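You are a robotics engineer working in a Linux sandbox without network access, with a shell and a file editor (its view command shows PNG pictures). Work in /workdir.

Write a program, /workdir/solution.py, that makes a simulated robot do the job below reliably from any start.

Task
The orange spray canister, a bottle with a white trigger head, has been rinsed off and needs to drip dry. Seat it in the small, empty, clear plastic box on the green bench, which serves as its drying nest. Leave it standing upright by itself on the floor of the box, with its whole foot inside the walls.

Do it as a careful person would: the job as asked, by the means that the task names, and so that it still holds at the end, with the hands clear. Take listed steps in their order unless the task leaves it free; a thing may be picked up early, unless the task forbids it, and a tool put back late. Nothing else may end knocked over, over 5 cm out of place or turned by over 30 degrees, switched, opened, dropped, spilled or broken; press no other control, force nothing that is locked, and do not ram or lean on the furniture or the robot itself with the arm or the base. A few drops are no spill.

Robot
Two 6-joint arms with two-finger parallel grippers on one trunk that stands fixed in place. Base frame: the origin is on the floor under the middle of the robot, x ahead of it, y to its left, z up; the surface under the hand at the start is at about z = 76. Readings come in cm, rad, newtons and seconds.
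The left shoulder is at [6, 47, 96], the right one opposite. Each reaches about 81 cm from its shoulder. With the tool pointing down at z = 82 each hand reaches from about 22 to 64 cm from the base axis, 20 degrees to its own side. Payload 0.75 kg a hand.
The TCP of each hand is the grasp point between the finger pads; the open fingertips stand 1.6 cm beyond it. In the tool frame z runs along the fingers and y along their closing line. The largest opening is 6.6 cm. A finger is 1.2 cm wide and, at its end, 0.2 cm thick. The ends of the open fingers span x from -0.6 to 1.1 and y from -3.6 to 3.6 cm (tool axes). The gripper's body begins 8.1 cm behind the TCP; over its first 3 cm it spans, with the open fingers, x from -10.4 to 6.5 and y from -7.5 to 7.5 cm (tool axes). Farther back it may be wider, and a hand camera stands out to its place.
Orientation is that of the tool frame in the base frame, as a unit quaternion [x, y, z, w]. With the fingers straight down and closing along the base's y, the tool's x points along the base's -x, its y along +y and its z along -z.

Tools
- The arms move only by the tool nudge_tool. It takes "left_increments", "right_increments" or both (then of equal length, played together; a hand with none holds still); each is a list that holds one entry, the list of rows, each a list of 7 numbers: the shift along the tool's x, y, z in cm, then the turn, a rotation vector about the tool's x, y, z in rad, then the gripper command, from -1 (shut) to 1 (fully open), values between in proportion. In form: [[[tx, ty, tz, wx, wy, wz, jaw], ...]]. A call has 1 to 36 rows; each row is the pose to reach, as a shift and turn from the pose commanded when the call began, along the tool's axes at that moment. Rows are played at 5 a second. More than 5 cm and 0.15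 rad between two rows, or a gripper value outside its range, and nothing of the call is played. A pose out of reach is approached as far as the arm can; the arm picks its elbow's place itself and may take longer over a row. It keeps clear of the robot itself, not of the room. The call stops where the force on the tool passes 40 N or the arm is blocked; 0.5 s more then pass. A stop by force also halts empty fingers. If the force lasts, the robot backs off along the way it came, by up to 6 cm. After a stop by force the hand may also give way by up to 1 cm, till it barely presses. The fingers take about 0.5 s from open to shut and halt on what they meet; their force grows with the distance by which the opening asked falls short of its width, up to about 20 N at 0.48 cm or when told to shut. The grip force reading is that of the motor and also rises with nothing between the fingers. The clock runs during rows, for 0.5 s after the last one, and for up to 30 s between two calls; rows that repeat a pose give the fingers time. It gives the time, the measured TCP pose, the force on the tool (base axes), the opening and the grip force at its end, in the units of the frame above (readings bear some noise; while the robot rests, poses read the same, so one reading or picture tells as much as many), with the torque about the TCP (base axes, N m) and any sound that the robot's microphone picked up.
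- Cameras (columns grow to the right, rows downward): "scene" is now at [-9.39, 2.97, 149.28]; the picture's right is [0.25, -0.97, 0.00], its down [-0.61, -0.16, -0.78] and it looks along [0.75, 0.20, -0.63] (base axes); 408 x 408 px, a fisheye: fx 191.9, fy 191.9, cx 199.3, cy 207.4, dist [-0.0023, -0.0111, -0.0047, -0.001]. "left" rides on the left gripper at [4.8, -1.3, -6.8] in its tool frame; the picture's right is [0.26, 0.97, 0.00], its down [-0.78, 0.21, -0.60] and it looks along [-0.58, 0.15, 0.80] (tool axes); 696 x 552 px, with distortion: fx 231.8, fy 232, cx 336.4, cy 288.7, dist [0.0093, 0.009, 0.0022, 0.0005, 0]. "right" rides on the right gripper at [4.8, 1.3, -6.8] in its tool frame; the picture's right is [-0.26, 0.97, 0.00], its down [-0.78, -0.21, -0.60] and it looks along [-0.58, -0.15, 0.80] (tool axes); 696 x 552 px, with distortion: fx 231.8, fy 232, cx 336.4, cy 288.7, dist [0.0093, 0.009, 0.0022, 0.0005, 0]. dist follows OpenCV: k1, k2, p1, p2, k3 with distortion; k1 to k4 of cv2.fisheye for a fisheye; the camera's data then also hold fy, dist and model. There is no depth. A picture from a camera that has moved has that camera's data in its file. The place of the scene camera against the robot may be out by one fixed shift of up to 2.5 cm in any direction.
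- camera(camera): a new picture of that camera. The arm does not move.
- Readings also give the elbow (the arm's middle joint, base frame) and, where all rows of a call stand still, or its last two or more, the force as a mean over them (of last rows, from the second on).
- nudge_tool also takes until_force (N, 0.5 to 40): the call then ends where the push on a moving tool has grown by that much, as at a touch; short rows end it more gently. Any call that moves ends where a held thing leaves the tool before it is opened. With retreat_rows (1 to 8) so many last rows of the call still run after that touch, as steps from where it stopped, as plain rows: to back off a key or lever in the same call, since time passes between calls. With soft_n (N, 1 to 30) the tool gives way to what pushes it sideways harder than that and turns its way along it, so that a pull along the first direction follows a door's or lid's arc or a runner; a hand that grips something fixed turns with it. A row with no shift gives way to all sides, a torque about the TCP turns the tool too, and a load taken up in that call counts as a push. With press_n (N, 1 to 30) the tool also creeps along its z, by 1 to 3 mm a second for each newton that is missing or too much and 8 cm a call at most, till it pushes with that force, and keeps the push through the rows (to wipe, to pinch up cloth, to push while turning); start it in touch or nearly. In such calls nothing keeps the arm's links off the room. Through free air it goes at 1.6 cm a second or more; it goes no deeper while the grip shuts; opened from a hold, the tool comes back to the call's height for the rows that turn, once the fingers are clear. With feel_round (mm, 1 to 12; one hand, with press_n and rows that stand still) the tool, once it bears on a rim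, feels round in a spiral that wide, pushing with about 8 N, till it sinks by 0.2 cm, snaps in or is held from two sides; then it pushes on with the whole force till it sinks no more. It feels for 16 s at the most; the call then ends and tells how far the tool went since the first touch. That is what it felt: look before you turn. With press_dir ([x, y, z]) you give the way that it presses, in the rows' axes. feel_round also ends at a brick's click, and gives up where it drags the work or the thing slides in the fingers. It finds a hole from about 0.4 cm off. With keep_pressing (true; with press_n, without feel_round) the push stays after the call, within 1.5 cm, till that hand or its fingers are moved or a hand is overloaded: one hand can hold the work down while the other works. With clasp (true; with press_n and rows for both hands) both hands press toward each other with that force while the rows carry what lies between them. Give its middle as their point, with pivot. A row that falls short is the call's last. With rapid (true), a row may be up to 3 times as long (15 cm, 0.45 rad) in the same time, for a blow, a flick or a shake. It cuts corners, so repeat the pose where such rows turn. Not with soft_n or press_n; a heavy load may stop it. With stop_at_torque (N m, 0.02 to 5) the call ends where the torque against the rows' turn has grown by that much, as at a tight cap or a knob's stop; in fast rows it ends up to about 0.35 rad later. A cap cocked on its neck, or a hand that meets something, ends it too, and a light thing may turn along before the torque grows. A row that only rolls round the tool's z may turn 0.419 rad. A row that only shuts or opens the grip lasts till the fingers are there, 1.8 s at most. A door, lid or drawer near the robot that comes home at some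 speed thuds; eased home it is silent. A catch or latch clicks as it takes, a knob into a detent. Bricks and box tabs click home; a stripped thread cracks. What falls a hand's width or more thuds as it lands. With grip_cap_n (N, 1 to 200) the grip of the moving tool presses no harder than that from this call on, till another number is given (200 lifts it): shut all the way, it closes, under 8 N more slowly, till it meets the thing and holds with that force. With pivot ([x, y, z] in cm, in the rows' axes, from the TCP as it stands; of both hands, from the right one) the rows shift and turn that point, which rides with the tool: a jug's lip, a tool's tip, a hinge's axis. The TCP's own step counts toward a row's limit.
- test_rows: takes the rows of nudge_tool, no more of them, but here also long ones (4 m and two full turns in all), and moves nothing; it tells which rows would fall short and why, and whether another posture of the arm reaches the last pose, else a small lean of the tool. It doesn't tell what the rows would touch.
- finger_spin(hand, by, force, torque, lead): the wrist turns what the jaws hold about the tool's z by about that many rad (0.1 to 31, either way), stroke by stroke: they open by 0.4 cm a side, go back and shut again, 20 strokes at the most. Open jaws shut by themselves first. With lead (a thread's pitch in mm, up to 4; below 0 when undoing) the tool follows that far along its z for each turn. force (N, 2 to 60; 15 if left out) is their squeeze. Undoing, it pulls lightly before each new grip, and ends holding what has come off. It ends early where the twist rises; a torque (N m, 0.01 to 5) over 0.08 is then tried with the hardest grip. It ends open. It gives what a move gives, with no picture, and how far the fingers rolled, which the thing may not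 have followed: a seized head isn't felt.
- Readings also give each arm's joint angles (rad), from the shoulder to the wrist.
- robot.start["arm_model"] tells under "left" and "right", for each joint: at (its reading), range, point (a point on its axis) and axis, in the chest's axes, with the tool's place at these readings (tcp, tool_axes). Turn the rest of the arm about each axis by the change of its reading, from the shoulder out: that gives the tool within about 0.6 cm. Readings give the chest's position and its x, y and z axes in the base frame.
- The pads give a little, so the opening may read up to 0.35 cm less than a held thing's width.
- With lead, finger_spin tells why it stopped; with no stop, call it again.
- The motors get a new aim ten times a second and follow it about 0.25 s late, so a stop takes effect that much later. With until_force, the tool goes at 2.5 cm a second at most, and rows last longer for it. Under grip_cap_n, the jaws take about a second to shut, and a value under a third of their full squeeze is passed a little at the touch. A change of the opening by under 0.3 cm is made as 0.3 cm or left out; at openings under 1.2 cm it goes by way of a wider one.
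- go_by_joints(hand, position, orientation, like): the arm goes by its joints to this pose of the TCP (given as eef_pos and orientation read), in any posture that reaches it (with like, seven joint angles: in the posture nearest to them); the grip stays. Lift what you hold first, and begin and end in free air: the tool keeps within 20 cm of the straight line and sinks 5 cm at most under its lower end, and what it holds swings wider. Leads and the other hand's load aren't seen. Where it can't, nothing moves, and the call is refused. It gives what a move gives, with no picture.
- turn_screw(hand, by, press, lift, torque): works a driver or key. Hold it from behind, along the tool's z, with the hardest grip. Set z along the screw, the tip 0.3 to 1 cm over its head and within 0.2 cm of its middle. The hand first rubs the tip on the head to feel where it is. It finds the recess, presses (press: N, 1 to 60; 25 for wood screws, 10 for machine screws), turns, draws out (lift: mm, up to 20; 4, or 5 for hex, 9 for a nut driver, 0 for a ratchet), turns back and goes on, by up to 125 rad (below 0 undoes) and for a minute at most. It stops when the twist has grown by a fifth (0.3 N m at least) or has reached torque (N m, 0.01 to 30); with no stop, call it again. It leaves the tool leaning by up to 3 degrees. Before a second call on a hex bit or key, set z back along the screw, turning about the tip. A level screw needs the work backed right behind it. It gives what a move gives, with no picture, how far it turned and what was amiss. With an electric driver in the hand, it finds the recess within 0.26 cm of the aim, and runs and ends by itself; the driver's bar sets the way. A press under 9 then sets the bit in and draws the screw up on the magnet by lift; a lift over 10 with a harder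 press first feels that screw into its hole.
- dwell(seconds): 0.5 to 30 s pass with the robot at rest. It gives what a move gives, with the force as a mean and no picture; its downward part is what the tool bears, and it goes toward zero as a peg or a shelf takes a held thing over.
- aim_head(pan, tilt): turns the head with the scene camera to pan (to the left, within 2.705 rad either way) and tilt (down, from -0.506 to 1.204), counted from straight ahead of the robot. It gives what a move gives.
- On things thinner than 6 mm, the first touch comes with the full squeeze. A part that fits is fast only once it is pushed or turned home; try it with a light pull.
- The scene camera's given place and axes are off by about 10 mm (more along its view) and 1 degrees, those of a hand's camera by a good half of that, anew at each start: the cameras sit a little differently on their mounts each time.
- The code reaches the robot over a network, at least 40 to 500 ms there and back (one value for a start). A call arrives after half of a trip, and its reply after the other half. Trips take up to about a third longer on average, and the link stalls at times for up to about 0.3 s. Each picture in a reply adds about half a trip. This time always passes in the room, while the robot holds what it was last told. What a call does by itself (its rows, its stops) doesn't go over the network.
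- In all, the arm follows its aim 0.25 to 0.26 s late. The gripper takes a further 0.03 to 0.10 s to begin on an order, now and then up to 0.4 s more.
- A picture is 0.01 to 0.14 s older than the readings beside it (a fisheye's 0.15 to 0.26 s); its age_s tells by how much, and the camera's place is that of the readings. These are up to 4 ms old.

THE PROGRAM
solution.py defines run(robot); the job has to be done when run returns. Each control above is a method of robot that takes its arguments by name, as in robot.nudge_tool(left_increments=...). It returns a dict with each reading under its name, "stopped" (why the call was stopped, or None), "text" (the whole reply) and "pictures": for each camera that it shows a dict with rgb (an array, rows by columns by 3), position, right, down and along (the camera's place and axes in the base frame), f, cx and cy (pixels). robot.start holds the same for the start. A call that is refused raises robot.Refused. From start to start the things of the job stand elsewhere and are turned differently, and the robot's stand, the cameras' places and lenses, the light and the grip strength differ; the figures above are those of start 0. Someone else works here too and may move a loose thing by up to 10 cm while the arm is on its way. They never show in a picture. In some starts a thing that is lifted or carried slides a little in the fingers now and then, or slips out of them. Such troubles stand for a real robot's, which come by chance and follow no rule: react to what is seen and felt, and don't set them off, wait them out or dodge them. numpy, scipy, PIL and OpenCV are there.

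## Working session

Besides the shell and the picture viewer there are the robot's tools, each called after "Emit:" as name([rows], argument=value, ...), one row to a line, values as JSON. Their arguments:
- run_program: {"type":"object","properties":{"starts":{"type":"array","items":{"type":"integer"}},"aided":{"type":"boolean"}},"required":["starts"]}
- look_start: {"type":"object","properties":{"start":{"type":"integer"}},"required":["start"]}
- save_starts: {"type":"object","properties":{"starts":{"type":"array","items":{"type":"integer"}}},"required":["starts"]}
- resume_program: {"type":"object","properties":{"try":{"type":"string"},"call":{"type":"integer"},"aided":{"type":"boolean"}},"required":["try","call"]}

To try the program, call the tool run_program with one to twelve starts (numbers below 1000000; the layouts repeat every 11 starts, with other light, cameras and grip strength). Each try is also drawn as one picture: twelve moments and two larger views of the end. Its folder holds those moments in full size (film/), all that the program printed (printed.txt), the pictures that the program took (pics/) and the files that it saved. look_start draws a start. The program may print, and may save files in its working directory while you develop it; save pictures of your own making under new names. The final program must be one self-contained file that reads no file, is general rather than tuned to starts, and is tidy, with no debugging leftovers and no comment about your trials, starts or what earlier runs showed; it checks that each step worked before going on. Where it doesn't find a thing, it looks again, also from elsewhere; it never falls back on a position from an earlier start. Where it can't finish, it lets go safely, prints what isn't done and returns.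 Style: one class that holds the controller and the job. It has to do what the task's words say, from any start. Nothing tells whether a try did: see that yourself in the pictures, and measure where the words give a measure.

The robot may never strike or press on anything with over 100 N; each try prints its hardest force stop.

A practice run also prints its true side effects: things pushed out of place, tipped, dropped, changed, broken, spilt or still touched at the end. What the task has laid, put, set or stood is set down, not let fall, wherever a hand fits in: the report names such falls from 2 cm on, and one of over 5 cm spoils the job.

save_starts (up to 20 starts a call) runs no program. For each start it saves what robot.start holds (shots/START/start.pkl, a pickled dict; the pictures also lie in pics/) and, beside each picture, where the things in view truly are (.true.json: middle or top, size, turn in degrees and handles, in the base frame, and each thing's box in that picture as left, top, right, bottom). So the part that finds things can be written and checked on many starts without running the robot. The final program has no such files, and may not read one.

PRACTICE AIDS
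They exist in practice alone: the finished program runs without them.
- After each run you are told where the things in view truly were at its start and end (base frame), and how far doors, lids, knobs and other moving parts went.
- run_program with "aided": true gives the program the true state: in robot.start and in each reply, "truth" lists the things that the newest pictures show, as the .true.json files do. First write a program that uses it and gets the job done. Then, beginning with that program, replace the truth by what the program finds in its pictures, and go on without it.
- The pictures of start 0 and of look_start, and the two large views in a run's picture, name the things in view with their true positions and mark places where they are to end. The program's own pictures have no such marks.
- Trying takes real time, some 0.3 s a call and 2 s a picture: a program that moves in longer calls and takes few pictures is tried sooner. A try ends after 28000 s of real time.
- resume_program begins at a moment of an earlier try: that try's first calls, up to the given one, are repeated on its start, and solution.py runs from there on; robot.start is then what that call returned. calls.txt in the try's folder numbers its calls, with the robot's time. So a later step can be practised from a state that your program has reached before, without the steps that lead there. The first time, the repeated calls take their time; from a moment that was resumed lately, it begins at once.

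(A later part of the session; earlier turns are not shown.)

Emit:
run_program(starts=[44,48,54,41,42,52,55,59,65,63,16,8], aided=true)

```text
start 44: the program ran to its end; ended at 70 s after 59 calls; force stops 0; side effects: none; picture: runs/013_start44/film.png
truly, at the start (base frame, cm): glue remover spray middle [32.4, 23.9, 87.2], turned 116.0 degrees; sample box top [33.0, -5.0, 76.4], turned -90.0 degrees; clear lidded box middle [33.0, -5.0, 79.0], turned -90.0 degrees; hand roller middle [51.0, -13.8, 77.2], turned -90.0 degrees; plastic cover middle [49.8, 8.0, 77.6], turned -90.0 degrees; plastic cover middle [51.3, 8.1, 77.6], turned -90.0 degrees; plastic cover middle [49.9, 24.4, 77.6], turned -94.0 degrees; plastic cover middle [52.8, 8.0, 77.6], turned -90.0 degrees; plastic cover middle [51.3, 24.2, 77.6], turned -94.0 degrees; plastic cover middle [54.3, 8.0, 77.6], turned -90.0 degrees; roller wheel middle [51.0, -20.0, 77.5], turned to 0.4 degrees (shut 0.0, open 360.0); plastic cover middle [52.8, 24.1, 77.6], turned -94.0 degrees; plastic cover middle [55.8, 7.8, 77.6], turned -90.0 degrees; plastic cover middle [54.3, 24.3, 77.6], turned -94.0 degrees; plastic cover middle [57.2, 7.9, 77.6], turned -90.0 degrees; grooved jig number 6 middle [56.5, 8.0, 76.8], turned -90.0 degrees
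truly, at the end (base frame, cm): glue remover spray middle [33.3, -6.1, 87.6], turned 93.0 degrees; sample box top [33.0, -5.0, 76.4], turned -90.0 degrees; glue remover spray trigger middle [33.5, -9.2, 94.4], turned to -0.0 degrees (shut 0.0, open 20.0); clear lidded box middle [33.0, -5.0, 79.0], turned -90.0 degrees; roller wheel middle [51.0, -20.0, 77.5], turned to 0.4 degrees (shut 0.0, open 360.0); plastic cover middle [49.8, 8.0, 77.6], turned -90.0 degrees; hand roller middle [51.0, -13.8, 77.2], turned -90.0 degrees; plastic cover middle [51.3, 8.1, 77.6], turned -90.0 degrees; plastic cover middle [52.8, 8.0, 77.6], turned -90.0 degrees; plastic cover middle [54.3, 8.0, 77.6], turned -90.0 degrees; plastic cover middle [55.8, 7.8, 77.6], turned -90.0 degrees; press ram middle [62.0, -38.0, 87.5], slid to 0.0 (shut 0.0, open 2.8); plastic cover middle [57.2, 7.9, 77.6], turned -90.0 degrees; grooved jig number 6 middle [56.5, 8.0, 76.8], turned -90.0 degrees; plastic cover middle [58.7, 7.9, 77.6], turned -90.0 degrees; plastic cover middle [60.2, 8.1, 77.6], turned -90.0 degrees
truly, parts that move: roller wheel turns from 0 (shut) to 360 (open) degrees: 0.4 at the start, 0.4 to 0.4 on the way, 0.4 at the end; clear key slides from 0 (shut) to 2 (open) mm: -0 at the start, -0 to -0 on the way, -0 at the end; plus-one key slides from 0 (shut) to 2 (open) mm: -0 at the start, -0 to -0 on the way, -0 at the end; press ram slides from 0 (shut) to 28 (open) mm: 0 at the start, 0 to 0 on the way, 0 at the end; press lever turns from 0 (shut) to 80 (open) degrees: -0 at the start, -0 to -0 on the way, -0 at the end; glue remover spray trigger turns from 0 (shut) to 20 (open) degrees: -0 at the start, -0 to -0 on the way, -0 at the end
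The bottle stands upright in the box.

start 48: the program ran to its end; ended at 68 s after 67 calls; force stops 0; side effects: none; picture: runs/013_start48/film.png
truly, at the start (base frame, cm): glue remover spray middle [39.2, 25.1, 87.2], turned 140.0 degrees; sample box top [33.0, 0.0, 76.4], turned -90.0 degrees; glue remover spray trigger middle [41.5, 23.2, 94.0], turned to -0.0 degrees (shut 0.0, open 20.0); clear lidded box middle [33.0, 0.0, 79.0], turned -90.0 degrees; plastic cover middle [49.9, 29.4, 77.6], turned -94.0 degrees; plastic cover middle [51.3, 29.2, 77.6], turned -94.0 degrees; plastic cover middle [52.8, 29.1, 77.6], turned -94.0 degrees; plastic cover middle [54.3, 29.3, 77.6], turned -94.0 degrees; plastic cover middle [55.8, 29.1, 77.6], turned -94.0 degrees; grooved jig number 5 middle [56.5, 45.0, 76.8], turned -87.0 degrees; plastic cover middle [57.2, 28.8, 77.6], turned -94.0 degrees; grooved jig number 7 middle [56.5, 29.0, 76.8], turned -94.0 degrees; chipped cover middle [58.8, 29.4, 77.6], turned -94.0 degrees; hand roller middle [51.0, -8.8, 77.2], turned -90.0 degrees; plastic cover middle [49.8, 13.0, 77.6], turned -90.0 degrees; second running amber tape middle [69.3, 55.0, 96.3], its own corners [[47.5, 56.5, 76.0], [47.5, 53.5, 76.0], [73.0, 53.5, 104.8], [73.0, 56.5, 104.8]], 54% lying open
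truly, at the end (base frame, cm): glue remover spray middle [33.4, -1.6, 87.6], turned 91.0 degrees; sample box top [33.0, 0.0, 76.4], turned -90.0 degrees; glue remover spray trigger middle [33.4, -4.7, 94.4], turned to -0.0 degrees (shut 0.0, open 20.0); clear lidded box middle [33.0, 0.0, 79.0], turned -90.0 degrees; roller wheel middle [51.0, -15.0, 77.5], turned to 0.4 degrees (shut 0.0, open 360.0); hand roller middle [51.0, -8.8, 77.2], turned -90.0 degrees; plastic cover middle [49.8, 13.0, 77.6], turned -90.0 degrees; plastic cover middle [51.3, 13.1, 77.6], turned -90.0 degrees; plastic cover middle [52.8, 13.0, 77.6], turned -90.0 degrees; plastic cover middle [54.3, 13.0, 77.6], turned -90.0 degrees; plastic cover middle [55.8, 12.8, 77.6], turned -90.0 degrees; plastic cover middle [57.2, 12.9, 77.6], turned -90.0 degrees; grooved jig number 6 middle [56.5, 13.0, 76.8], turned -90.0 degrees; press ram middle [62.0, -33.0, 87.5], slid to 0.0 (shut 0.0, open 2.8); plastic cover middle [58.7, 12.9, 77.6], turned -90.0 degrees; clear key middle [61.0, -7.2, 78.6], slid to -0.0 (shut 0.0, open 0.2)
truly, parts that move: glue remover spray trigger turns from 0 (shut) to 20 (open) degrees: -0 at the start, -0 to -0 on the way, -0 at the end; roller wheel turns from 0 (shut) to 360 (open) degrees: 0.4 at the start, 0.4 to 0.4 on the way, 0.4 at the end; clear key slides from 0 (shut) to 2 (open) mm: -0 at the start, -0 to -0 on the way, -0 at the end; plus-one key slides from 0 (shut) to 2 (open) mm: -0 at the start, -0 to -0 on the way, -0 at the end; press ram slides from 0 (shut) to 28 (open) mm: 0 at the start, 0 to 0 on the way, 0 at the end; second tape reel turns from 0 (shut) to 360 (open) degrees: 0 at the start, 0 to 0 on the way, 0 at the end; press lever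 turns from 0 (shut) to 80 (open) degrees: -0 at the start, -0 to -0 on the way, -0 at the end
The bottle stands upright in the box.

start 54: the program ran to its end; ended at 81 s after 57 calls; force stops 0; side effects: none; picture: runs/013_start54/film.png
truly, at the start (base frame, cm): glue remover spray middle [36.6, 28.0, 87.2], turned 145.0 degrees; sample box top [33.0, 0.0, 76.4], turned -90.0 degrees; clear lidded box middle [33.0, 0.0, 79.0], turned -90.0 degrees; hand roller middle [51.0, -8.7, 77.2], turned -90.0 degrees; plastic cover middle [49.8, 13.0, 77.6], turned -90.0 degrees; plastic cover middle [49.9, 29.4, 77.6], turned -94.0 degrees; plastic cover middle [51.3, 13.1, 77.6], turned -90.0 degrees; plastic cover middle [51.3, 29.2, 77.6], turned -94.0 degrees; plastic cover middle [52.8, 29.1, 77.6], turned -94.0 degrees; plastic cover middle [52.8, 13.1, 77.6], turned -90.0 degrees; roller wheel middle [51.0, -15.0, 77.5], turned to 0.4 degrees (shut 0.0, open 360.0); plastic cover middle [54.3, 29.3, 77.6], turned -94.0 degrees; plastic cover middle [55.8, 29.1, 77.6], turned -94.0 degrees; plastic cover middle [54.3, 13.1, 77.6], turned -90.0 degrees; plastic cover middle [57.2, 28.8, 77.6], turned -94.0 degrees; plastic cover middle [55.8, 12.8, 77.6], turned -90.0 degrees
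truly, at the end (base frame, cm): glue remover spray middle [33.0, -1.2, 87.6], turned 90.0 degrees; sample box top [33.0, 0.0, 76.4], turned -90.0 degrees; glue remover spray trigger middle [33.0, -4.3, 94.4], turned to -0.0 degrees (shut 0.0, open 20.0); clear lidded box middle [33.0, 0.0, 79.0], turned -90.0 degrees; roller wheel middle [51.0, -15.0, 77.5], turned to 0.4 degrees (shut 0.0, open 360.0); plastic cover middle [49.8, 13.0, 77.6], turned -90.0 degrees; hand roller middle [51.0, -8.7, 77.2], turned -90.0 degrees; plastic cover middle [51.3, 13.1, 77.6], turned -90.0 degrees; plastic cover middle [52.8, 13.1, 77.6], turned -90.0 degrees; plastic cover middle [54.3, 13.1, 77.6], turned -90.0 degrees; plastic cover middle [55.8, 12.8, 77.6], turned -90.0 degrees; plastic cover middle [57.2, 12.9, 77.6], turned -90.0 degrees; grooved jig number 6 middle [56.5, 13.0, 76.8], turned -90.0 degrees; press ram middle [62.0, -33.0, 87.5], slid to 0.0 (shut 0.0, open 2.8); plastic cover middle [58.7, 12.9, 77.6], turned -90.0 degrees; plastic cover middle [60.2, 13.1, 77.6], turned -90.0 degrees
truly, parts that move: roller wheel turns from 0 (shut) to 360 (open) degrees: 0.4 at the start, 0.4 to 0.4 on the way, 0.4 at the end; clear key slides from 0 (shut) to 2 (open) mm: -0 at the start, -0 to -0 on the way, -0 at the end; plus-one key slides from 0 (shut) to 2 (open) mm: -0 at the start, -0 to -0 on the way, -0 at the end; press ram slides from 0 (shut) to 28 (open) mm: 0 at the start, 0 to 0 on the way, 0 at the end; press lever turns from 0 (shut) to 80 (open) degrees: -0 at the start, -0 to -0 on the way, -0 at the end; second tape reel turns from 0 (shut) to 360 (open) degrees: 0 at the start, 0 to 0 on the way, 0 at the end; glue remover spray trigger turns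 from 0 (shut) to 20 (open) degrees: -0 at the start, -0 to -0 on the way, -0 at the end
The bottle stands upright in the box.

start 41: the program ran to its end; ended at 135 s after 110 calls; force stops 0; side effects: none; picture: runs/013_start41/film.png
truly, at the start (base frame, cm): glue remover spray middle [29.5, 31.9, 87.2], turned 48.0 degrees; sample box top [33.0, 0.0, 76.4], turned -90.0 degrees; clear lidded box middle [33.0, 0.0, 79.0], turned -90.0 degrees; glue remover spray trigger middle [27.5, 29.6, 94.0], turned to -0.0 degrees (shut 0.0, open 20.0); plastic cover middle [49.8, 13.0, 77.6], turned -90.0 degrees; plastic cover middle [51.3, 13.1, 77.6], turned -90.0 degrees; hand roller middle [51.0, -8.7, 77.2], turned -90.0 degrees; plastic cover middle [52.8, 13.1, 77.6], turned -90.0 degrees; plastic cover middle [54.3, 13.1, 77.6], turned -90.0 degrees; plastic cover middle [55.8, 12.8, 77.6], turned -90.0 degrees; roller wheel middle [51.0, -15.0, 77.5], turned to 0.4 degrees (shut 0.0, open 360.0); grooved jig number 6 middle [56.5, 13.0, 76.8], turned -90.0 degrees; plastic cover middle [57.2, 12.9, 77.6], turned -90.0 degrees; plastic cover middle [58.7, 12.9, 77.6], turned -90.0 degrees; plus-one key middle [61.0, -3.3, 78.6], slid to -0.0 (shut 0.0, open 0.2); plastic cover middle [60.2, 13.1, 77.6], turned -90.0 degrees
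truly, at the end (base frame, cm): glue remover spray middle [32.9, 0.8, 87.6], turned -91.0 degrees; glue remover spray trigger middle [32.9, 3.8, 94.4], turned to -0.0 degrees (shut 0.0, open 20.0); clear lidded box middle [33.0, 0.0, 79.0], turned -90.0 degrees; roller wheel middle [51.0, -15.0, 77.5], turned to 0.4 degrees (shut 0.0, open 360.0); hand roller middle [51.0, -8.7, 77.2], turned -90.0 degrees; plastic cover middle [49.8, 13.0, 77.6], turned -90.0 degrees; plastic cover middle [51.3, 13.1, 77.6], turned -90.0 degrees; plastic cover middle [52.8, 13.1, 77.6], turned -90.0 degrees; press ram middle [62.0, -33.0, 87.5], slid to 0.0 (shut 0.0, open 2.8); plastic cover middle [54.3, 13.1, 77.6], turned -90.0 degrees; clear key middle [61.0, -7.2, 78.6], slid to -0.0 (shut 0.0, open 0.2); plastic cover middle [55.8, 12.8, 77.6], turned -90.0 degrees; plastic cover middle [57.2, 12.9, 77.6], turned -90.0 degrees; grooved jig number 6 middle [56.5, 13.0, 76.8], turned -90.0 degrees; press lever middle [60.9, -37.0, 107.8], turned to -0.0 degrees (shut 0.0, open 80.0); plus-one key middle [61.0, -3.3, 78.6], slid to -0.0 (shut 0.0, open 0.2)
truly, parts that move: glue remover spray trigger turns from 0 (shut) to 20 (open) degrees: -0 at the start, -0 to -0 on the way, -0 at the end; roller wheel turns from 0 (shut) to 360 (open) degrees: 0.4 at the start, 0.4 to 0.4 on the way, 0.4 at the end; plus-one key slides from 0 (shut) to 2 (open) mm: -0 at the start, -0 to -0 on the way, -0 at the end; clear key slides from 0 (shut) to 2 (open) mm: -0 at the start, -0 to -0 on the way, -0 at the end; press ram slides from 0 (shut) to 28 (open) mm: 0 at the start, 0 to 0 on the way, 0 at the end; press lever turns from 0 (shut) to 80 (open) degrees: -0 at the start, -0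 to -0 on the way, -0 at the end
The bottle stands upright in the box.

start 42: the program ran to its end; ended at 77 s after 69 calls; force stops 0; side effects: none; picture: runs/013_start42/film.png
truly, at the start (base frame, cm): glue remover spray middle [34.0, 18.7, 87.2], turned 7.0 degrees; sample box top [33.0, -5.0, 76.4], turned -90.0 degrees; glue remover spray trigger middle [30.9, 18.4, 94.0], turned to -0.0 degrees (shut 0.0, open 20.0); clear lidded box middle [33.0, -5.0, 79.0], turned -90.0 degrees; hand roller middle [51.0, -13.7, 77.2], turned -90.0 degrees; roller wheel middle [51.0, -20.0, 77.5], turned to 0.4 degrees (shut 0.0, open 360.0); plastic cover middle [49.9, 24.4, 77.6], turned -94.0 degrees; plastic cover middle [51.3, 24.2, 77.6], turned -94.0 degrees; plus-one key middle [61.0, -8.3, 78.6], slid to -0.0 (shut 0.0, open 0.2); clear key middle [61.0, -12.2, 78.6], slid to -0.0 (shut 0.0, open 0.2); plastic cover middle [52.8, 24.1, 77.6], turned -94.0 degrees; grooved jig number 6 middle [56.5, 8.0, 76.8], turned -90.0 degrees; plastic cover middle [54.3, 24.3, 77.6], turned -94.0 degrees; plastic cover middle [55.8, 24.1, 77.6], turned -94.0 degrees; strip counter middle [63.0, -10.0, 77.3], turned -90.0 degrees; plastic cover middle [57.2, 23.8, 77.6], turned -94.0 degrees
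truly, at the end (base frame, cm): glue remover spray middle [33.2, -4.2, 87.6], turned -93.0 degrees; sample box top [33.0, -5.0, 76.4], turned -90.0 degrees; glue remover spray trigger middle [33.4, -1.1, 94.4], turned to -0.0 degrees (shut 0.0, open 20.0); clear lidded box middle [33.0, -5.0, 79.0], turned -90.0 degrees; roller wheel middle [51.0, -20.0, 77.5], turned to 0.4 degrees (shut 0.0, open 360.0); hand roller middle [51.0, -13.7, 77.2], turned -90.0 degrees; plastic cover middle [49.8, 8.0, 77.6], turned -90.0 degrees; plastic cover middle [51.3, 8.1, 77.6], turned -90.0 degrees; plastic cover middle [52.8, 8.1, 77.6], turned -90.0 degrees; press ram middle [62.0, -38.0, 87.5], slid to 0.0 (shut 0.0, open 2.8); plastic cover middle [54.3, 8.1, 77.6], turned -90.0 degrees; plastic cover middle [55.8, 7.8, 77.6], turned -90.0 degrees; clear key middle [61.0, -12.2, 78.6], slid to -0.0 (shut 0.0, open 0.2); grooved jig number 6 middle [56.5, 8.0, 76.8], turned -90.0 degrees; plastic cover middle [57.2, 7.9, 77.6], turned -90.0 degrees; plus-one key middle [61.0, -8.3, 78.6], slid to -0.0 (shut 0.0, open 0.2)
truly, parts that move: glue remover spray trigger turns from 0 (shut) to 20 (open) degrees: -0 at the start, -0 to -0 on the way, -0 at the end; roller wheel turns from 0 (shut) to 360 (open) degrees: 0.4 at the start, 0.4 to 0.4 on the way, 0.4 at the end; plus-one key slides from 0 (shut) to 2 (open) mm: -0 at the start, -0 to -0 on the way, -0 at the end; clear key slides from 0 (shut) to 2 (open) mm: -0 at the start, -0 to -0 on the way, -0 at the end; press ram slides from 0 (shut) to 28 (open) mm: 0 at the start, 0 to 0 on the way, 0 at the end; press lever turns from 0 (shut) to 80 (open) degrees: -0 at the start, -0 to -0 on the way, -0 at the end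; gram scale tare button slides from 0 (shut) to 2 (open) mm: -0 at the start, -0 to -0 on the way, -0 at the end
The bottle stands upright in the box.

start 52: the program ran to its end; ended at 170 s after 107 calls; force stops 0; side effects: none; picture: runs/013_start52/film.png
truly, at the start (base frame, cm): glue remover spray middle [29.5, 31.9, 87.2], turned 48.0 degrees; sample box top [33.0, 0.0, 76.4], turned -90.0 degrees; clear lidded box middle [33.0, 0.0, 79.0], turned -90.0 degrees; hand roller middle [51.0, -8.8, 77.2], turned -90.0 degrees; plastic cover middle [49.8, 13.0, 77.6], turned -90.0 degrees; plastic cover middle [51.3, 13.1, 77.6], turned -90.0 degrees; grooved jig number 5 middle [56.5, 45.0, 76.8], turned -87.0 degrees; plastic cover middle [52.8, 13.0, 77.6], turned -90.0 degrees; roller wheel middle [51.0, -15.0, 77.5], turned to 0.4 degrees (shut 0.0, open 360.0); plastic cover middle [54.3, 13.0, 77.6], turned -90.0 degrees; second running amber tape middle [69.3, 55.0, 96.3], its own corners [[47.5, 56.5, 76.0], [47.5, 53.5, 76.0], [73.0, 53.5, 104.8], [73.0, 56.5, 104.8]], 54% lying open; plastic cover middle [55.8, 12.8, 77.6], turned -90.0 degrees; grooved jig number 6 middle [56.5, 13.0, 76.8], turned -90.0 degrees; plastic cover middle [57.2, 12.9, 77.6], turned -90.0 degrees; grooved jig number 7 middle [56.5, 29.0, 76.8], turned -94.0 degrees; plus-one key middle [61.0, -3.3, 78.6], slid to -0.0 (shut 0.0, open 0.2)
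truly, at the end (base frame, cm): glue remover spray middle [32.8, 0.8, 87.6], turned -91.0 degrees; sample box top [33.0, 0.0, 76.4], turned -90.0 degrees; glue remover spray trigger middle [32.9, 3.9, 94.4], turned to -0.0 degrees (shut 0.0, open 20.0); clear lidded box middle [33.0, 0.0, 79.0], turned -90.0 degrees; roller wheel middle [51.0, -15.0, 77.5], turned to 0.4 degrees (shut 0.0, open 360.0); hand roller middle [51.0, -8.8, 77.2], turned -90.0 degrees; plastic cover middle [49.8, 13.0, 77.6], turned -90.0 degrees; plastic cover middle [51.3, 13.1, 77.6], turned -90.0 degrees; press ram middle [62.0, -33.0, 87.5], slid to 0.0 (shut 0.0, open 2.8); plastic cover middle [52.8, 13.0, 77.6], turned -90.0 degrees; plastic cover middle [54.3, 13.0, 77.6], turned -90.0 degrees; plastic cover middle [55.8, 12.8, 77.6], turned -90.0 degrees; clear key middle [61.0, -7.2, 78.6], slid to -0.0 (shut 0.0, open 0.2); press lever middle [60.9, -37.0, 107.8], turned to -0.0 degrees (shut 0.0, open 80.0); plastic cover middle [57.2, 12.9, 77.6], turned -90.0 degrees; grooved jig number 6 middle [56.5, 13.0, 76.8], turned -90.0 degrees
truly, parts that move: roller wheel turns from 0 (shut) to 360 (open) degrees: 0.4 at the start, 0.4 to 0.4 on the way, 0.4 at the end; plus-one key slides from 0 (shut) to 2 (open) mm: -0 at the start, -0 to -0 on the way, -0 at the end; clear key slides from 0 (shut) to 2 (open) mm: -0 at the start, -0 to -0 on the way, -0 at the end; glue remover spray trigger turns from 0 (shut) to 20 (open) degrees: -0 at the start, -0 to -0 on the way, -0 at the end; press ram slides from 0 (shut) to 28 (open) mm: 0 at the start, 0 to 0 on the way, 0 at the end; press lever turns from 0 (shut) to 80 (open) degrees: -0 at the start, -0 to -0 on the way, -0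 at the end
The bottle stands upright in the box.

start 55: the program ran to its end; ended at 62 s after 60 calls; force stops 0; side effects: none; picture: runs/013_start55/film.png
truly, at the start (base frame, cm): glue remover spray middle [32.4, 23.9, 87.2], turned 116.0 degrees; sample box top [33.0, -5.0, 76.4], turned -90.0 degrees; glue remover spray trigger middle [33.7, 21.2, 94.0], turned to -0.0 degrees (shut 0.0, open 20.0); clear lidded box middle [33.0, -5.0, 79.0], turned -90.0 degrees; plastic cover middle [49.9, 24.4, 77.6], turned -94.0 degrees; plastic cover middle [51.3, 24.2, 77.6], turned -94.0 degrees; plastic cover middle [49.8, 8.0, 77.6], turned -90.0 degrees; plastic cover middle [52.8, 24.1, 77.6], turned -94.0 degrees; plastic cover middle [51.3, 8.1, 77.6], turned -90.0 degrees; plastic cover middle [54.3, 24.3, 77.6], turned -94.0 degrees; hand roller middle [51.0, -13.7, 77.2], turned -90.0 degrees; plastic cover middle [55.8, 24.1, 77.6], turned -94.0 degrees; plastic cover middle [52.8, 8.1, 77.6], turned -90.0 degrees; plastic cover middle [57.2, 23.8, 77.6], turned -94.0 degrees; plastic cover middle [54.3, 8.1, 77.6], turned -90.0 degrees; grooved jig number 7 middle [56.5, 24.0, 76.8], turned -94.0 degrees
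truly, at the end (base frame, cm): glue remover spray middle [33.2, -6.2, 87.6], turned 93.0 degrees; sample box top [33.0, -5.0, 76.4], turned -90.0 degrees; glue remover spray trigger middle [33.4, -9.3, 94.4], turned to -0.0 degrees (shut 0.0, open 20.0); clear lidded box middle [33.0, -5.0, 79.0], turned -90.0 degrees; roller wheel middle [51.0, -20.0, 77.5], turned to 0.4 degrees (shut 0.0, open 360.0); hand roller middle [51.0, -13.7, 77.2], turned -90.0 degrees; plastic cover middle [49.8, 8.0, 77.6], turned -90.0 degrees; plastic cover middle [51.3, 8.1, 77.6], turned -90.0 degrees; plastic cover middle [52.8, 8.1, 77.6], turned -90.0 degrees; plastic cover middle [54.3, 8.1, 77.6], turned -90.0 degrees; plastic cover middle [55.8, 7.8, 77.6], turned -90.0 degrees; press ram middle [62.0, -38.0, 87.5], slid to 0.0 (shut 0.0, open 2.8); plastic cover middle [57.2, 7.9, 77.6], turned -90.0 degrees; grooved jig number 6 middle [56.5, 8.0, 76.8], turned -90.0 degrees; clear key middle [61.0, -12.2, 78.6], slid to -0.0 (shut 0.0, open 0.2); plastic cover middle [58.7, 7.9, 77.6], turned -90.0 degrees
truly, parts that move: glue remover spray trigger turns from 0 (shut) to 20 (open) degrees: -0 at the start, -0 to -0 on the way, -0 at the end; roller wheel turns from 0 (shut) to 360 (open) degrees: 0.4 at the start, 0.4 to 0.4 on the way, 0.4 at the end; clear key slides from 0 (shut) to 2 (open) mm: -0 at the start, -0 to -0 on the way, -0 at the end; plus-one key slides from 0 (shut) to 2 (open) mm: -0 at the start, -0 to -0 on the way, -0 at the end; press ram slides from 0 (shut) to 28 (open) mm: 0 at the start, 0 to 0 on the way, 0 at the end; press lever turns from 0 (shut) to 80 (open) degrees: -0 at the start, -0 to -0 on the way, -0 at the end
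The bottle stands upright in the box.

start 59: the program ran to its end; ended at 90 s after 61 calls; force stops 0; side effects: none; picture: runs/013_start59/film.png
truly, at the start (base frame, cm): glue remover spray middle [39.2, 25.2, 87.2], turned 140.0 degrees; sample box top [33.0, 0.0, 76.4], turned -90.0 degrees; glue remover spray trigger middle [41.5, 23.2, 94.0], turned to -0.0 degrees (shut 0.0, open 20.0); clear lidded box middle [33.0, 0.0, 79.0], turned -90.0 degrees; plastic cover middle [49.9, 29.4, 77.6], turned -94.0 degrees; plastic cover middle [51.3, 29.2, 77.6], turned -94.0 degrees; plastic cover middle [52.8, 29.1, 77.6], turned -94.0 degrees; plastic cover middle [49.8, 13.0, 77.6], turned -90.0 degrees; hand roller middle [51.0, -8.7, 77.2], turned -90.0 degrees; plastic cover middle [54.3, 29.3, 77.6], turned -94.0 degrees; plastic cover middle [55.8, 29.1, 77.6], turned -94.0 degrees; plastic cover middle [51.3, 13.1, 77.6], turned -90.0 degrees; grooved jig number 5 middle [56.5, 45.0, 76.8], turned -87.0 degrees; plastic cover middle [57.2, 28.8, 77.6], turned -94.0 degrees; grooved jig number 7 middle [56.5, 29.0, 76.8], turned -94.0 degrees; plastic cover middle [52.8, 13.1, 77.6], turned -90.0 degrees
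truly, at the end (base frame, cm): glue remover spray middle [33.3, -1.6, 87.6], turned 94.0 degrees; sample box top [33.0, 0.0, 76.4], turned -90.0 degrees; glue remover spray trigger middle [33.5, -4.6, 94.4], turned to -0.0 degrees (shut 0.0, open 20.0); clear lidded box middle [33.0, 0.0, 79.0], turned -90.0 degrees; roller wheel middle [51.0, -15.0, 77.5], turned to 0.4 degrees (shut 0.0, open 360.0); plastic cover middle [49.8, 13.0, 77.6], turned -90.0 degrees; plastic cover middle [51.3, 13.1, 77.6], turned -90.0 degrees; hand roller middle [51.0, -8.7, 77.2], turned -90.0 degrees; plastic cover middle [52.8, 13.1, 77.6], turned -90.0 degrees; plastic cover middle [54.3, 13.1, 77.6], turned -90.0 degrees; plastic cover middle [55.8, 12.8, 77.6], turned -90.0 degrees; plastic cover middle [57.2, 12.9, 77.6], turned -90.0 degrees; grooved jig number 6 middle [56.5, 13.0, 76.8], turned -90.0 degrees; press ram middle [62.0, -33.0, 87.5], slid to 0.0 (shut 0.0, open 2.8); plastic cover middle [58.7, 12.9, 77.6], turned -90.0 degrees; plastic cover middle [60.2, 13.1, 77.6], turned -90.0 degrees
truly, parts that move: glue remover spray trigger turns from 0 (shut) to 20 (open) degrees: -0 at the start, -0 to -0 on the way, -0 at the end; roller wheel turns from 0 (shut) to 360 (open) degrees: 0.4 at the start, 0.4 to 0.4 on the way, 0.4 at the end; clear key slides from 0 (shut) to 2 (open) mm: -0 at the start, -0 to -0 on the way, -0 at the end; plus-one key slides from 0 (shut) to 2 (open) mm: -0 at the start, -0 to -0 on the way, -0 at the end; press ram slides from 0 (shut) to 28 (open) mm: 0 at the start, 0 to 0 on the way, 0 at the end; second tape reel turns from 0 (shut) to 360 (open) degrees: 0 at the start, 0 to 0 on the way, 0 at the end; press lever turns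 from 0 (shut) to 80 (open) degrees: -0 at the start, -0 to -0 on the way, -0 at the end
The bottle stands upright in the box.

start 65: the program ran to its end; ended at 67 s after 63 calls; force stops 0; side effects: none; picture: runs/013_start65/film.png
truly, at the start (base frame, cm): glue remover spray middle [36.6, 28.0, 87.2], turned 145.0 degrees; sample box top [33.0, 0.0, 76.4], turned -90.0 degrees; clear lidded box middle [33.0, 0.0, 79.0], turned -90.0 degrees; plastic cover middle [49.9, 29.4, 77.6], turned -94.0 degrees; plastic cover middle [51.3, 29.2, 77.6], turned -94.0 degrees; plastic cover middle [52.8, 29.1, 77.6], turned -94.0 degrees; plastic cover middle [54.3, 29.3, 77.6], turned -94.0 degrees; plastic cover middle [55.8, 29.1, 77.6], turned -94.0 degrees; plastic cover middle [57.2, 28.8, 77.6], turned -94.0 degrees; hand roller middle [51.0, -8.8, 77.2], turned -90.0 degrees; grooved jig number 7 middle [56.5, 29.0, 76.8], turned -94.0 degrees; chipped cover middle [58.8, 29.4, 77.6], turned -94.0 degrees; grooved jig number 5 middle [56.5, 45.0, 76.8], turned -87.0 degrees; plastic cover middle [49.8, 13.0, 77.6], turned -90.0 degrees; roller wheel middle [51.0, -15.0, 77.5], turned to 0.4 degrees (shut 0.0, open 360.0); plastic cover middle [51.3, 13.1, 77.6], turned -90.0 degrees
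truly, at the end (base frame, cm): glue remover spray middle [32.8, -1.2, 87.6], turned 90.0 degrees; glue remover spray trigger middle [32.8, -4.2, 94.4], turned to -0.0 degrees (shut 0.0, open 20.0); clear lidded box middle [33.0, 0.0, 79.0], turned -90.0 degrees; roller wheel middle [51.0, -15.0, 77.5], turned to 0.4 degrees (shut 0.0, open 360.0); plastic cover middle [49.8, 13.0, 77.6], turned -90.0 degrees; hand roller middle [51.0, -8.8, 77.2], turned -90.0 degrees; plastic cover middle [51.3, 13.1, 77.6], turned -90.0 degrees; plastic cover middle [52.8, 13.0, 77.6], turned -90.0 degrees; plastic cover middle [54.3, 13.0, 77.6], turned -90.0 degrees; plastic cover middle [55.8, 12.8, 77.6], turned -90.0 degrees; plastic cover middle [57.2, 12.9, 77.6], turned -90.0 degrees; grooved jig number 6 middle [56.5, 13.0, 76.8], turned -90.0 degrees; press ram middle [62.0, -33.0, 87.5], slid to 0.0 (shut 0.0, open 2.8); plastic cover middle [58.7, 12.9, 77.6], turned -90.0 degrees; plastic cover middle [60.2, 13.1, 77.6], turned -90.0 degrees; clear key middle [61.0, -7.2, 78.6], slid to -0.0 (shut 0.0, open 0.2)
truly, parts that move: roller wheel turns from 0 (shut) to 360 (open) degrees: 0.4 at the start, 0.4 to 0.4 on the way, 0.4 at the end; clear key slides from 0 (shut) to 2 (open) mm: -0 at the start, -0 to -0 on the way, -0 at the end; plus-one key slides from 0 (shut) to 2 (open) mm: -0 at the start, -0 to -0 on the way, -0 at the end; press ram slides from 0 (shut) to 28 (open) mm: 0 at the start, 0 to 0 on the way, 0 at the end; press lever turns from 0 (shut) to 80 (open) degrees: -0 at the start, -0 to -0 on the way, -0 at the end; second tape reel turns from 0 (shut) to 360 (open) degrees: 0 at the start, 0 to 0 on the way, 0 at the end; glue remover spray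 trigger turns from 0 (shut) to 20 (open) degrees: -0 at the start, -0 to -0 on the way, -0 at the end
The bottle stands upright in the box.

start 63: the program ran to its end; ended at 130 s after 107 calls; force stops 0; side effects: none; picture: runs/013_start63/film.png
truly, at the start (base frame, cm): glue remover spray middle [29.5, 31.9, 87.2], turned 48.0 degrees; sample box top [33.0, 0.0, 76.4], turned -90.0 degrees; glue remover spray trigger middle [27.5, 29.6, 94.0], turned to -0.0 degrees (shut 0.0, open 20.0); clear lidded box middle [33.0, 0.0, 79.0], turned -90.0 degrees; plastic cover middle [49.9, 29.4, 77.6], turned -94.0 degrees; plastic cover middle [49.8, 13.0, 77.6], turned -90.0 degrees; hand roller middle [51.0, -8.7, 77.2], turned -90.0 degrees; plastic cover middle [51.3, 29.2, 77.6], turned -94.0 degrees; plastic cover middle [52.8, 29.1, 77.6], turned -94.0 degrees; plastic cover middle [54.3, 29.3, 77.6], turned -94.0 degrees; roller wheel middle [51.0, -15.0, 77.5], turned to 0.4 degrees (shut 0.0, open 360.0); plastic cover middle [55.8, 29.1, 77.6], turned -94.0 degrees; grooved jig number 5 middle [56.5, 45.0, 76.8], turned -87.0 degrees; grooved jig number 7 middle [56.5, 29.0, 76.8], turned -94.0 degrees; plastic cover middle [57.2, 28.8, 77.6], turned -94.0 degrees; plastic cover middle [55.8, 12.8, 77.6], turned -90.0 degrees
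truly, at the end (base frame, cm): glue remover spray middle [32.7, 0.8, 87.6], turned -91.0 degrees; glue remover spray trigger middle [32.7, 3.8, 94.4], turned to -0.0 degrees (shut 0.0, open 20.0); clear lidded box middle [33.0, 0.0, 79.0], turned -90.0 degrees; roller wheel middle [51.0, -15.0, 77.5], turned to 0.4 degrees (shut 0.0, open 360.0); hand roller middle [51.0, -8.7, 77.2], turned -90.0 degrees; plastic cover middle [49.8, 13.0, 77.6], turned -90.0 degrees; plastic cover middle [51.3, 13.1, 77.6], turned -90.0 degrees; plastic cover middle [52.8, 13.1, 77.6], turned -90.0 degrees; press ram middle [62.0, -33.0, 87.5], slid to 0.0 (shut 0.0, open 2.8); plastic cover middle [54.3, 13.1, 77.6], turned -90.0 degrees; clear key middle [61.0, -7.2, 78.6], slid to -0.0 (shut 0.0, open 0.2); plastic cover middle [55.8, 12.8, 77.6], turned -90.0 degrees; plus-one key middle [61.0, -3.3, 78.6], slid to -0.0 (shut 0.0, open 0.2); grooved jig number 6 middle [56.5, 13.0, 76.8], turned -90.0 degrees; plastic cover middle [57.2, 12.9, 77.6], turned -90.0 degrees; strip counter middle [63.0, -5.0, 77.3], turned -90.0 degrees
truly, parts that move: glue remover spray trigger turns from 0 (shut) to 20 (open) degrees: -0 at the start, -0 to -0 on the way, -0 at the end; roller wheel turns from 0 (shut) to 360 (open) degrees: 0.4 at the start, 0.4 to 0.4 on the way, 0.4 at the end; plus-one key slides from 0 (shut) to 2 (open) mm: -0 at the start, -0 to -0 on the way, -0 at the end; clear key slides from 0 (shut) to 2 (open) mm: -0 at the start, -0 to -0 on the way, -0 at the end; press ram slides from 0 (shut) to 28 (open) mm: 0 at the start, 0 to 0 on the way, 0 at the end; press lever turns from 0 (shut) to 80 (open) degrees: -0 at the start, -0 to -0 on the way, -0 at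 the end
The bottle stands upright in the box.

start 16: the program ran to its end; ended at 71 s after 61 calls; force stops 0; side effects: none; picture: runs/013_start16/film.png
truly, at the start (base frame, cm): glue remover spray middle [26.8, 17.0, 87.2], turned 94.0 degrees; sample box top [33.0, 0.0, 76.4], turned -90.0 degrees; glue remover spray trigger middle [27.0, 14.0, 94.0], turned to -0.0 degrees (shut 0.0, open 20.0); clear lidded box middle [33.0, 0.0, 79.0], turned -90.0 degrees; plastic cover middle [49.9, 29.4, 77.6], turned -94.0 degrees; plastic cover middle [51.3, 29.2, 77.6], turned -94.0 degrees; plastic cover middle [52.8, 29.1, 77.6], turned -94.0 degrees; plastic cover middle [49.8, 13.0, 77.6], turned -90.0 degrees; plastic cover middle [54.3, 29.3, 77.6], turned -94.0 degrees; plastic cover middle [51.3, 13.1, 77.6], turned -90.0 degrees; plastic cover middle [55.8, 29.1, 77.6], turned -94.0 degrees; plastic cover middle [52.8, 13.0, 77.6], turned -90.0 degrees; hand roller middle [51.0, -8.8, 77.2], turned -90.0 degrees; plastic cover middle [57.2, 28.8, 77.6], turned -94.0 degrees; grooved jig number 7 middle [56.5, 29.0, 76.8], turned -94.0 degrees; plastic cover middle [54.3, 13.0, 77.6], turned -90.0 degrees
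truly, at the end (base frame, cm): glue remover spray middle [32.8, 0.2, 87.6], turned 89.0 degrees; sample box top [33.0, 0.0, 76.4], turned -90.0 degrees; glue remover spray trigger middle [32.8, -2.8, 94.4], turned to -0.0 degrees (shut 0.0, open 20.0); clear lidded box middle [33.0, 0.0, 79.0], turned -90.0 degrees; roller wheel middle [51.0, -15.0, 77.5], turned to 0.4 degrees (shut 0.0, open 360.0); hand roller middle [51.0, -8.8, 77.2], turned -90.0 degrees; plastic cover middle [49.8, 13.0, 77.6], turned -90.0 degrees; plastic cover middle [51.3, 13.1, 77.6], turned -90.0 degrees; press ram middle [62.0, -33.0, 87.5], slid to 0.0 (shut 0.0, open 2.8); plastic cover middle [52.8, 13.0, 77.6], turned -90.0 degrees; plastic cover middle [54.3, 13.0, 77.6], turned -90.0 degrees; clear key middle [61.0, -7.2, 78.6], slid to -0.0 (shut 0.0, open 0.2); plastic cover middle [55.8, 12.8, 77.6], turned -90.0 degrees; plastic cover middle [57.2, 12.9, 77.6], turned -90.0 degrees; grooved jig number 6 middle [56.5, 13.0, 76.8], turned -90.0 degrees; press lever middle [60.9, -37.0, 107.8], turned to -0.0 degrees (shut 0.0, open 80.0)
truly, parts that move: glue remover spray trigger turns from 0 (shut) to 20 (open) degrees: -0 at the start, -0 to -0 on the way, -0 at the end; roller wheel turns from 0 (shut) to 360 (open) degrees: 0.4 at the start, 0.4 to 0.4 on the way, 0.4 at the end; clear key slides from 0 (shut) to 2 (open) mm: -0 at the start, -0 to -0 on the way, -0 at the end; plus-one key slides from 0 (shut) to 2 (open) mm: -0 at the start, -0 to -0 on the way, -0 at the end; press ram slides from 0 (shut) to 28 (open) mm: 0 at the start, 0 to 0 on the way, 0 at the end; press lever turns from 0 (shut) to 80 (open) degrees: -0 at the start, -0 to -0 on the way, -0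 at the end
The bottle stands upright in the box.

start 8: the program ran to its end; ended at 135 s after 114 calls; force stops 0; side effects: none; picture: runs/013_start8/film.png
truly, at the start (base frame, cm): glue remover spray middle [29.5, 31.9, 87.2], turned 48.0 degrees; sample box top [33.0, 0.0, 76.4], turned -90.0 degrees; glue remover spray trigger middle [27.5, 29.6, 94.0], turned to -0.0 degrees (shut 0.0, open 20.0); clear lidded box middle [33.0, 0.0, 79.0], turned -90.0 degrees; plastic cover middle [49.8, 13.0, 77.6], turned -90.0 degrees; plastic cover middle [51.3, 13.1, 77.6], turned -90.0 degrees; hand roller middle [51.0, -8.7, 77.2], turned -90.0 degrees; plastic cover middle [49.9, 29.4, 77.6], turned -94.0 degrees; plastic cover middle [52.8, 13.1, 77.6], turned -90.0 degrees; plastic cover middle [51.3, 29.2, 77.6], turned -94.0 degrees; plastic cover middle [54.3, 13.1, 77.6], turned -90.0 degrees; plastic cover middle [52.8, 29.1, 77.6], turned -94.0 degrees; plastic cover middle [55.8, 12.8, 77.6], turned -90.0 degrees; plastic cover middle [54.3, 29.3, 77.6], turned -94.0 degrees; roller wheel middle [51.0, -15.0, 77.5], turned to 0.4 degrees (shut 0.0, open 360.0); grooved jig number 6 middle [56.5, 13.0, 76.8], turned -90.0 degrees
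truly, at the end (base frame, cm): glue remover spray middle [32.6, 0.9, 87.6], turned -91.0 degrees; sample box top [33.0, 0.0, 76.4], turned -90.0 degrees; glue remover spray trigger middle [32.7, 4.0, 94.4], turned to -0.0 degrees (shut 0.0, open 20.0); clear lidded box middle [33.0, 0.0, 79.0], turned -90.0 degrees; roller wheel middle [51.0, -15.0, 77.5], turned to 0.4 degrees (shut 0.0, open 360.0); hand roller middle [51.0, -8.7, 77.2], turned -90.0 degrees; plastic cover middle [49.8, 13.0, 77.6], turned -90.0 degrees; plastic cover middle [51.3, 13.1, 77.6], turned -90.0 degrees; plastic cover middle [52.8, 13.1, 77.6], turned -90.0 degrees; press ram middle [62.0, -33.0, 87.5], slid to 0.0 (shut 0.0, open 2.8); plastic cover middle [54.3, 13.1, 77.6], turned -90.0 degrees; plastic cover middle [55.8, 12.8, 77.6], turned -90.0 degrees; clear key middle [61.0, -7.2, 78.6], slid to -0.0 (shut 0.0, open 0.2); grooved jig number 6 middle [56.5, 13.0, 76.8], turned -90.0 degrees; plastic cover middle [57.2, 12.9, 77.6], turned -90.0 degrees; plastic cover middle [58.7, 12.9, 77.6], turned -90.0 degrees
truly, parts that move: glue remover spray trigger turns from 0 (shut) to 20 (open) degrees: -0 at the start, -0 to -0 on the way, -0 at the end; roller wheel turns from 0 (shut) to 360 (open) degrees: 0.4 at the start, 0.4 to 0.4 on the way, 0.4 at the end; plus-one key slides from 0 (shut) to 2 (open) mm: -0 at the start, -0 to -0 on the way, -0 at the end; clear key slides from 0 (shut) to 2 (open) mm: -0 at the start, -0 to -0 on the way, -0 at the end; press ram slides from 0 (shut) to 28 (open) mm: 0 at the start, 0 to 0 on the way, 0 at the end; press lever turns from 0 (shut) to 80 (open) degrees: -0 at the start, -0 to -0 on the way, -0 at the end
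The bottle stands upright in the box.
```

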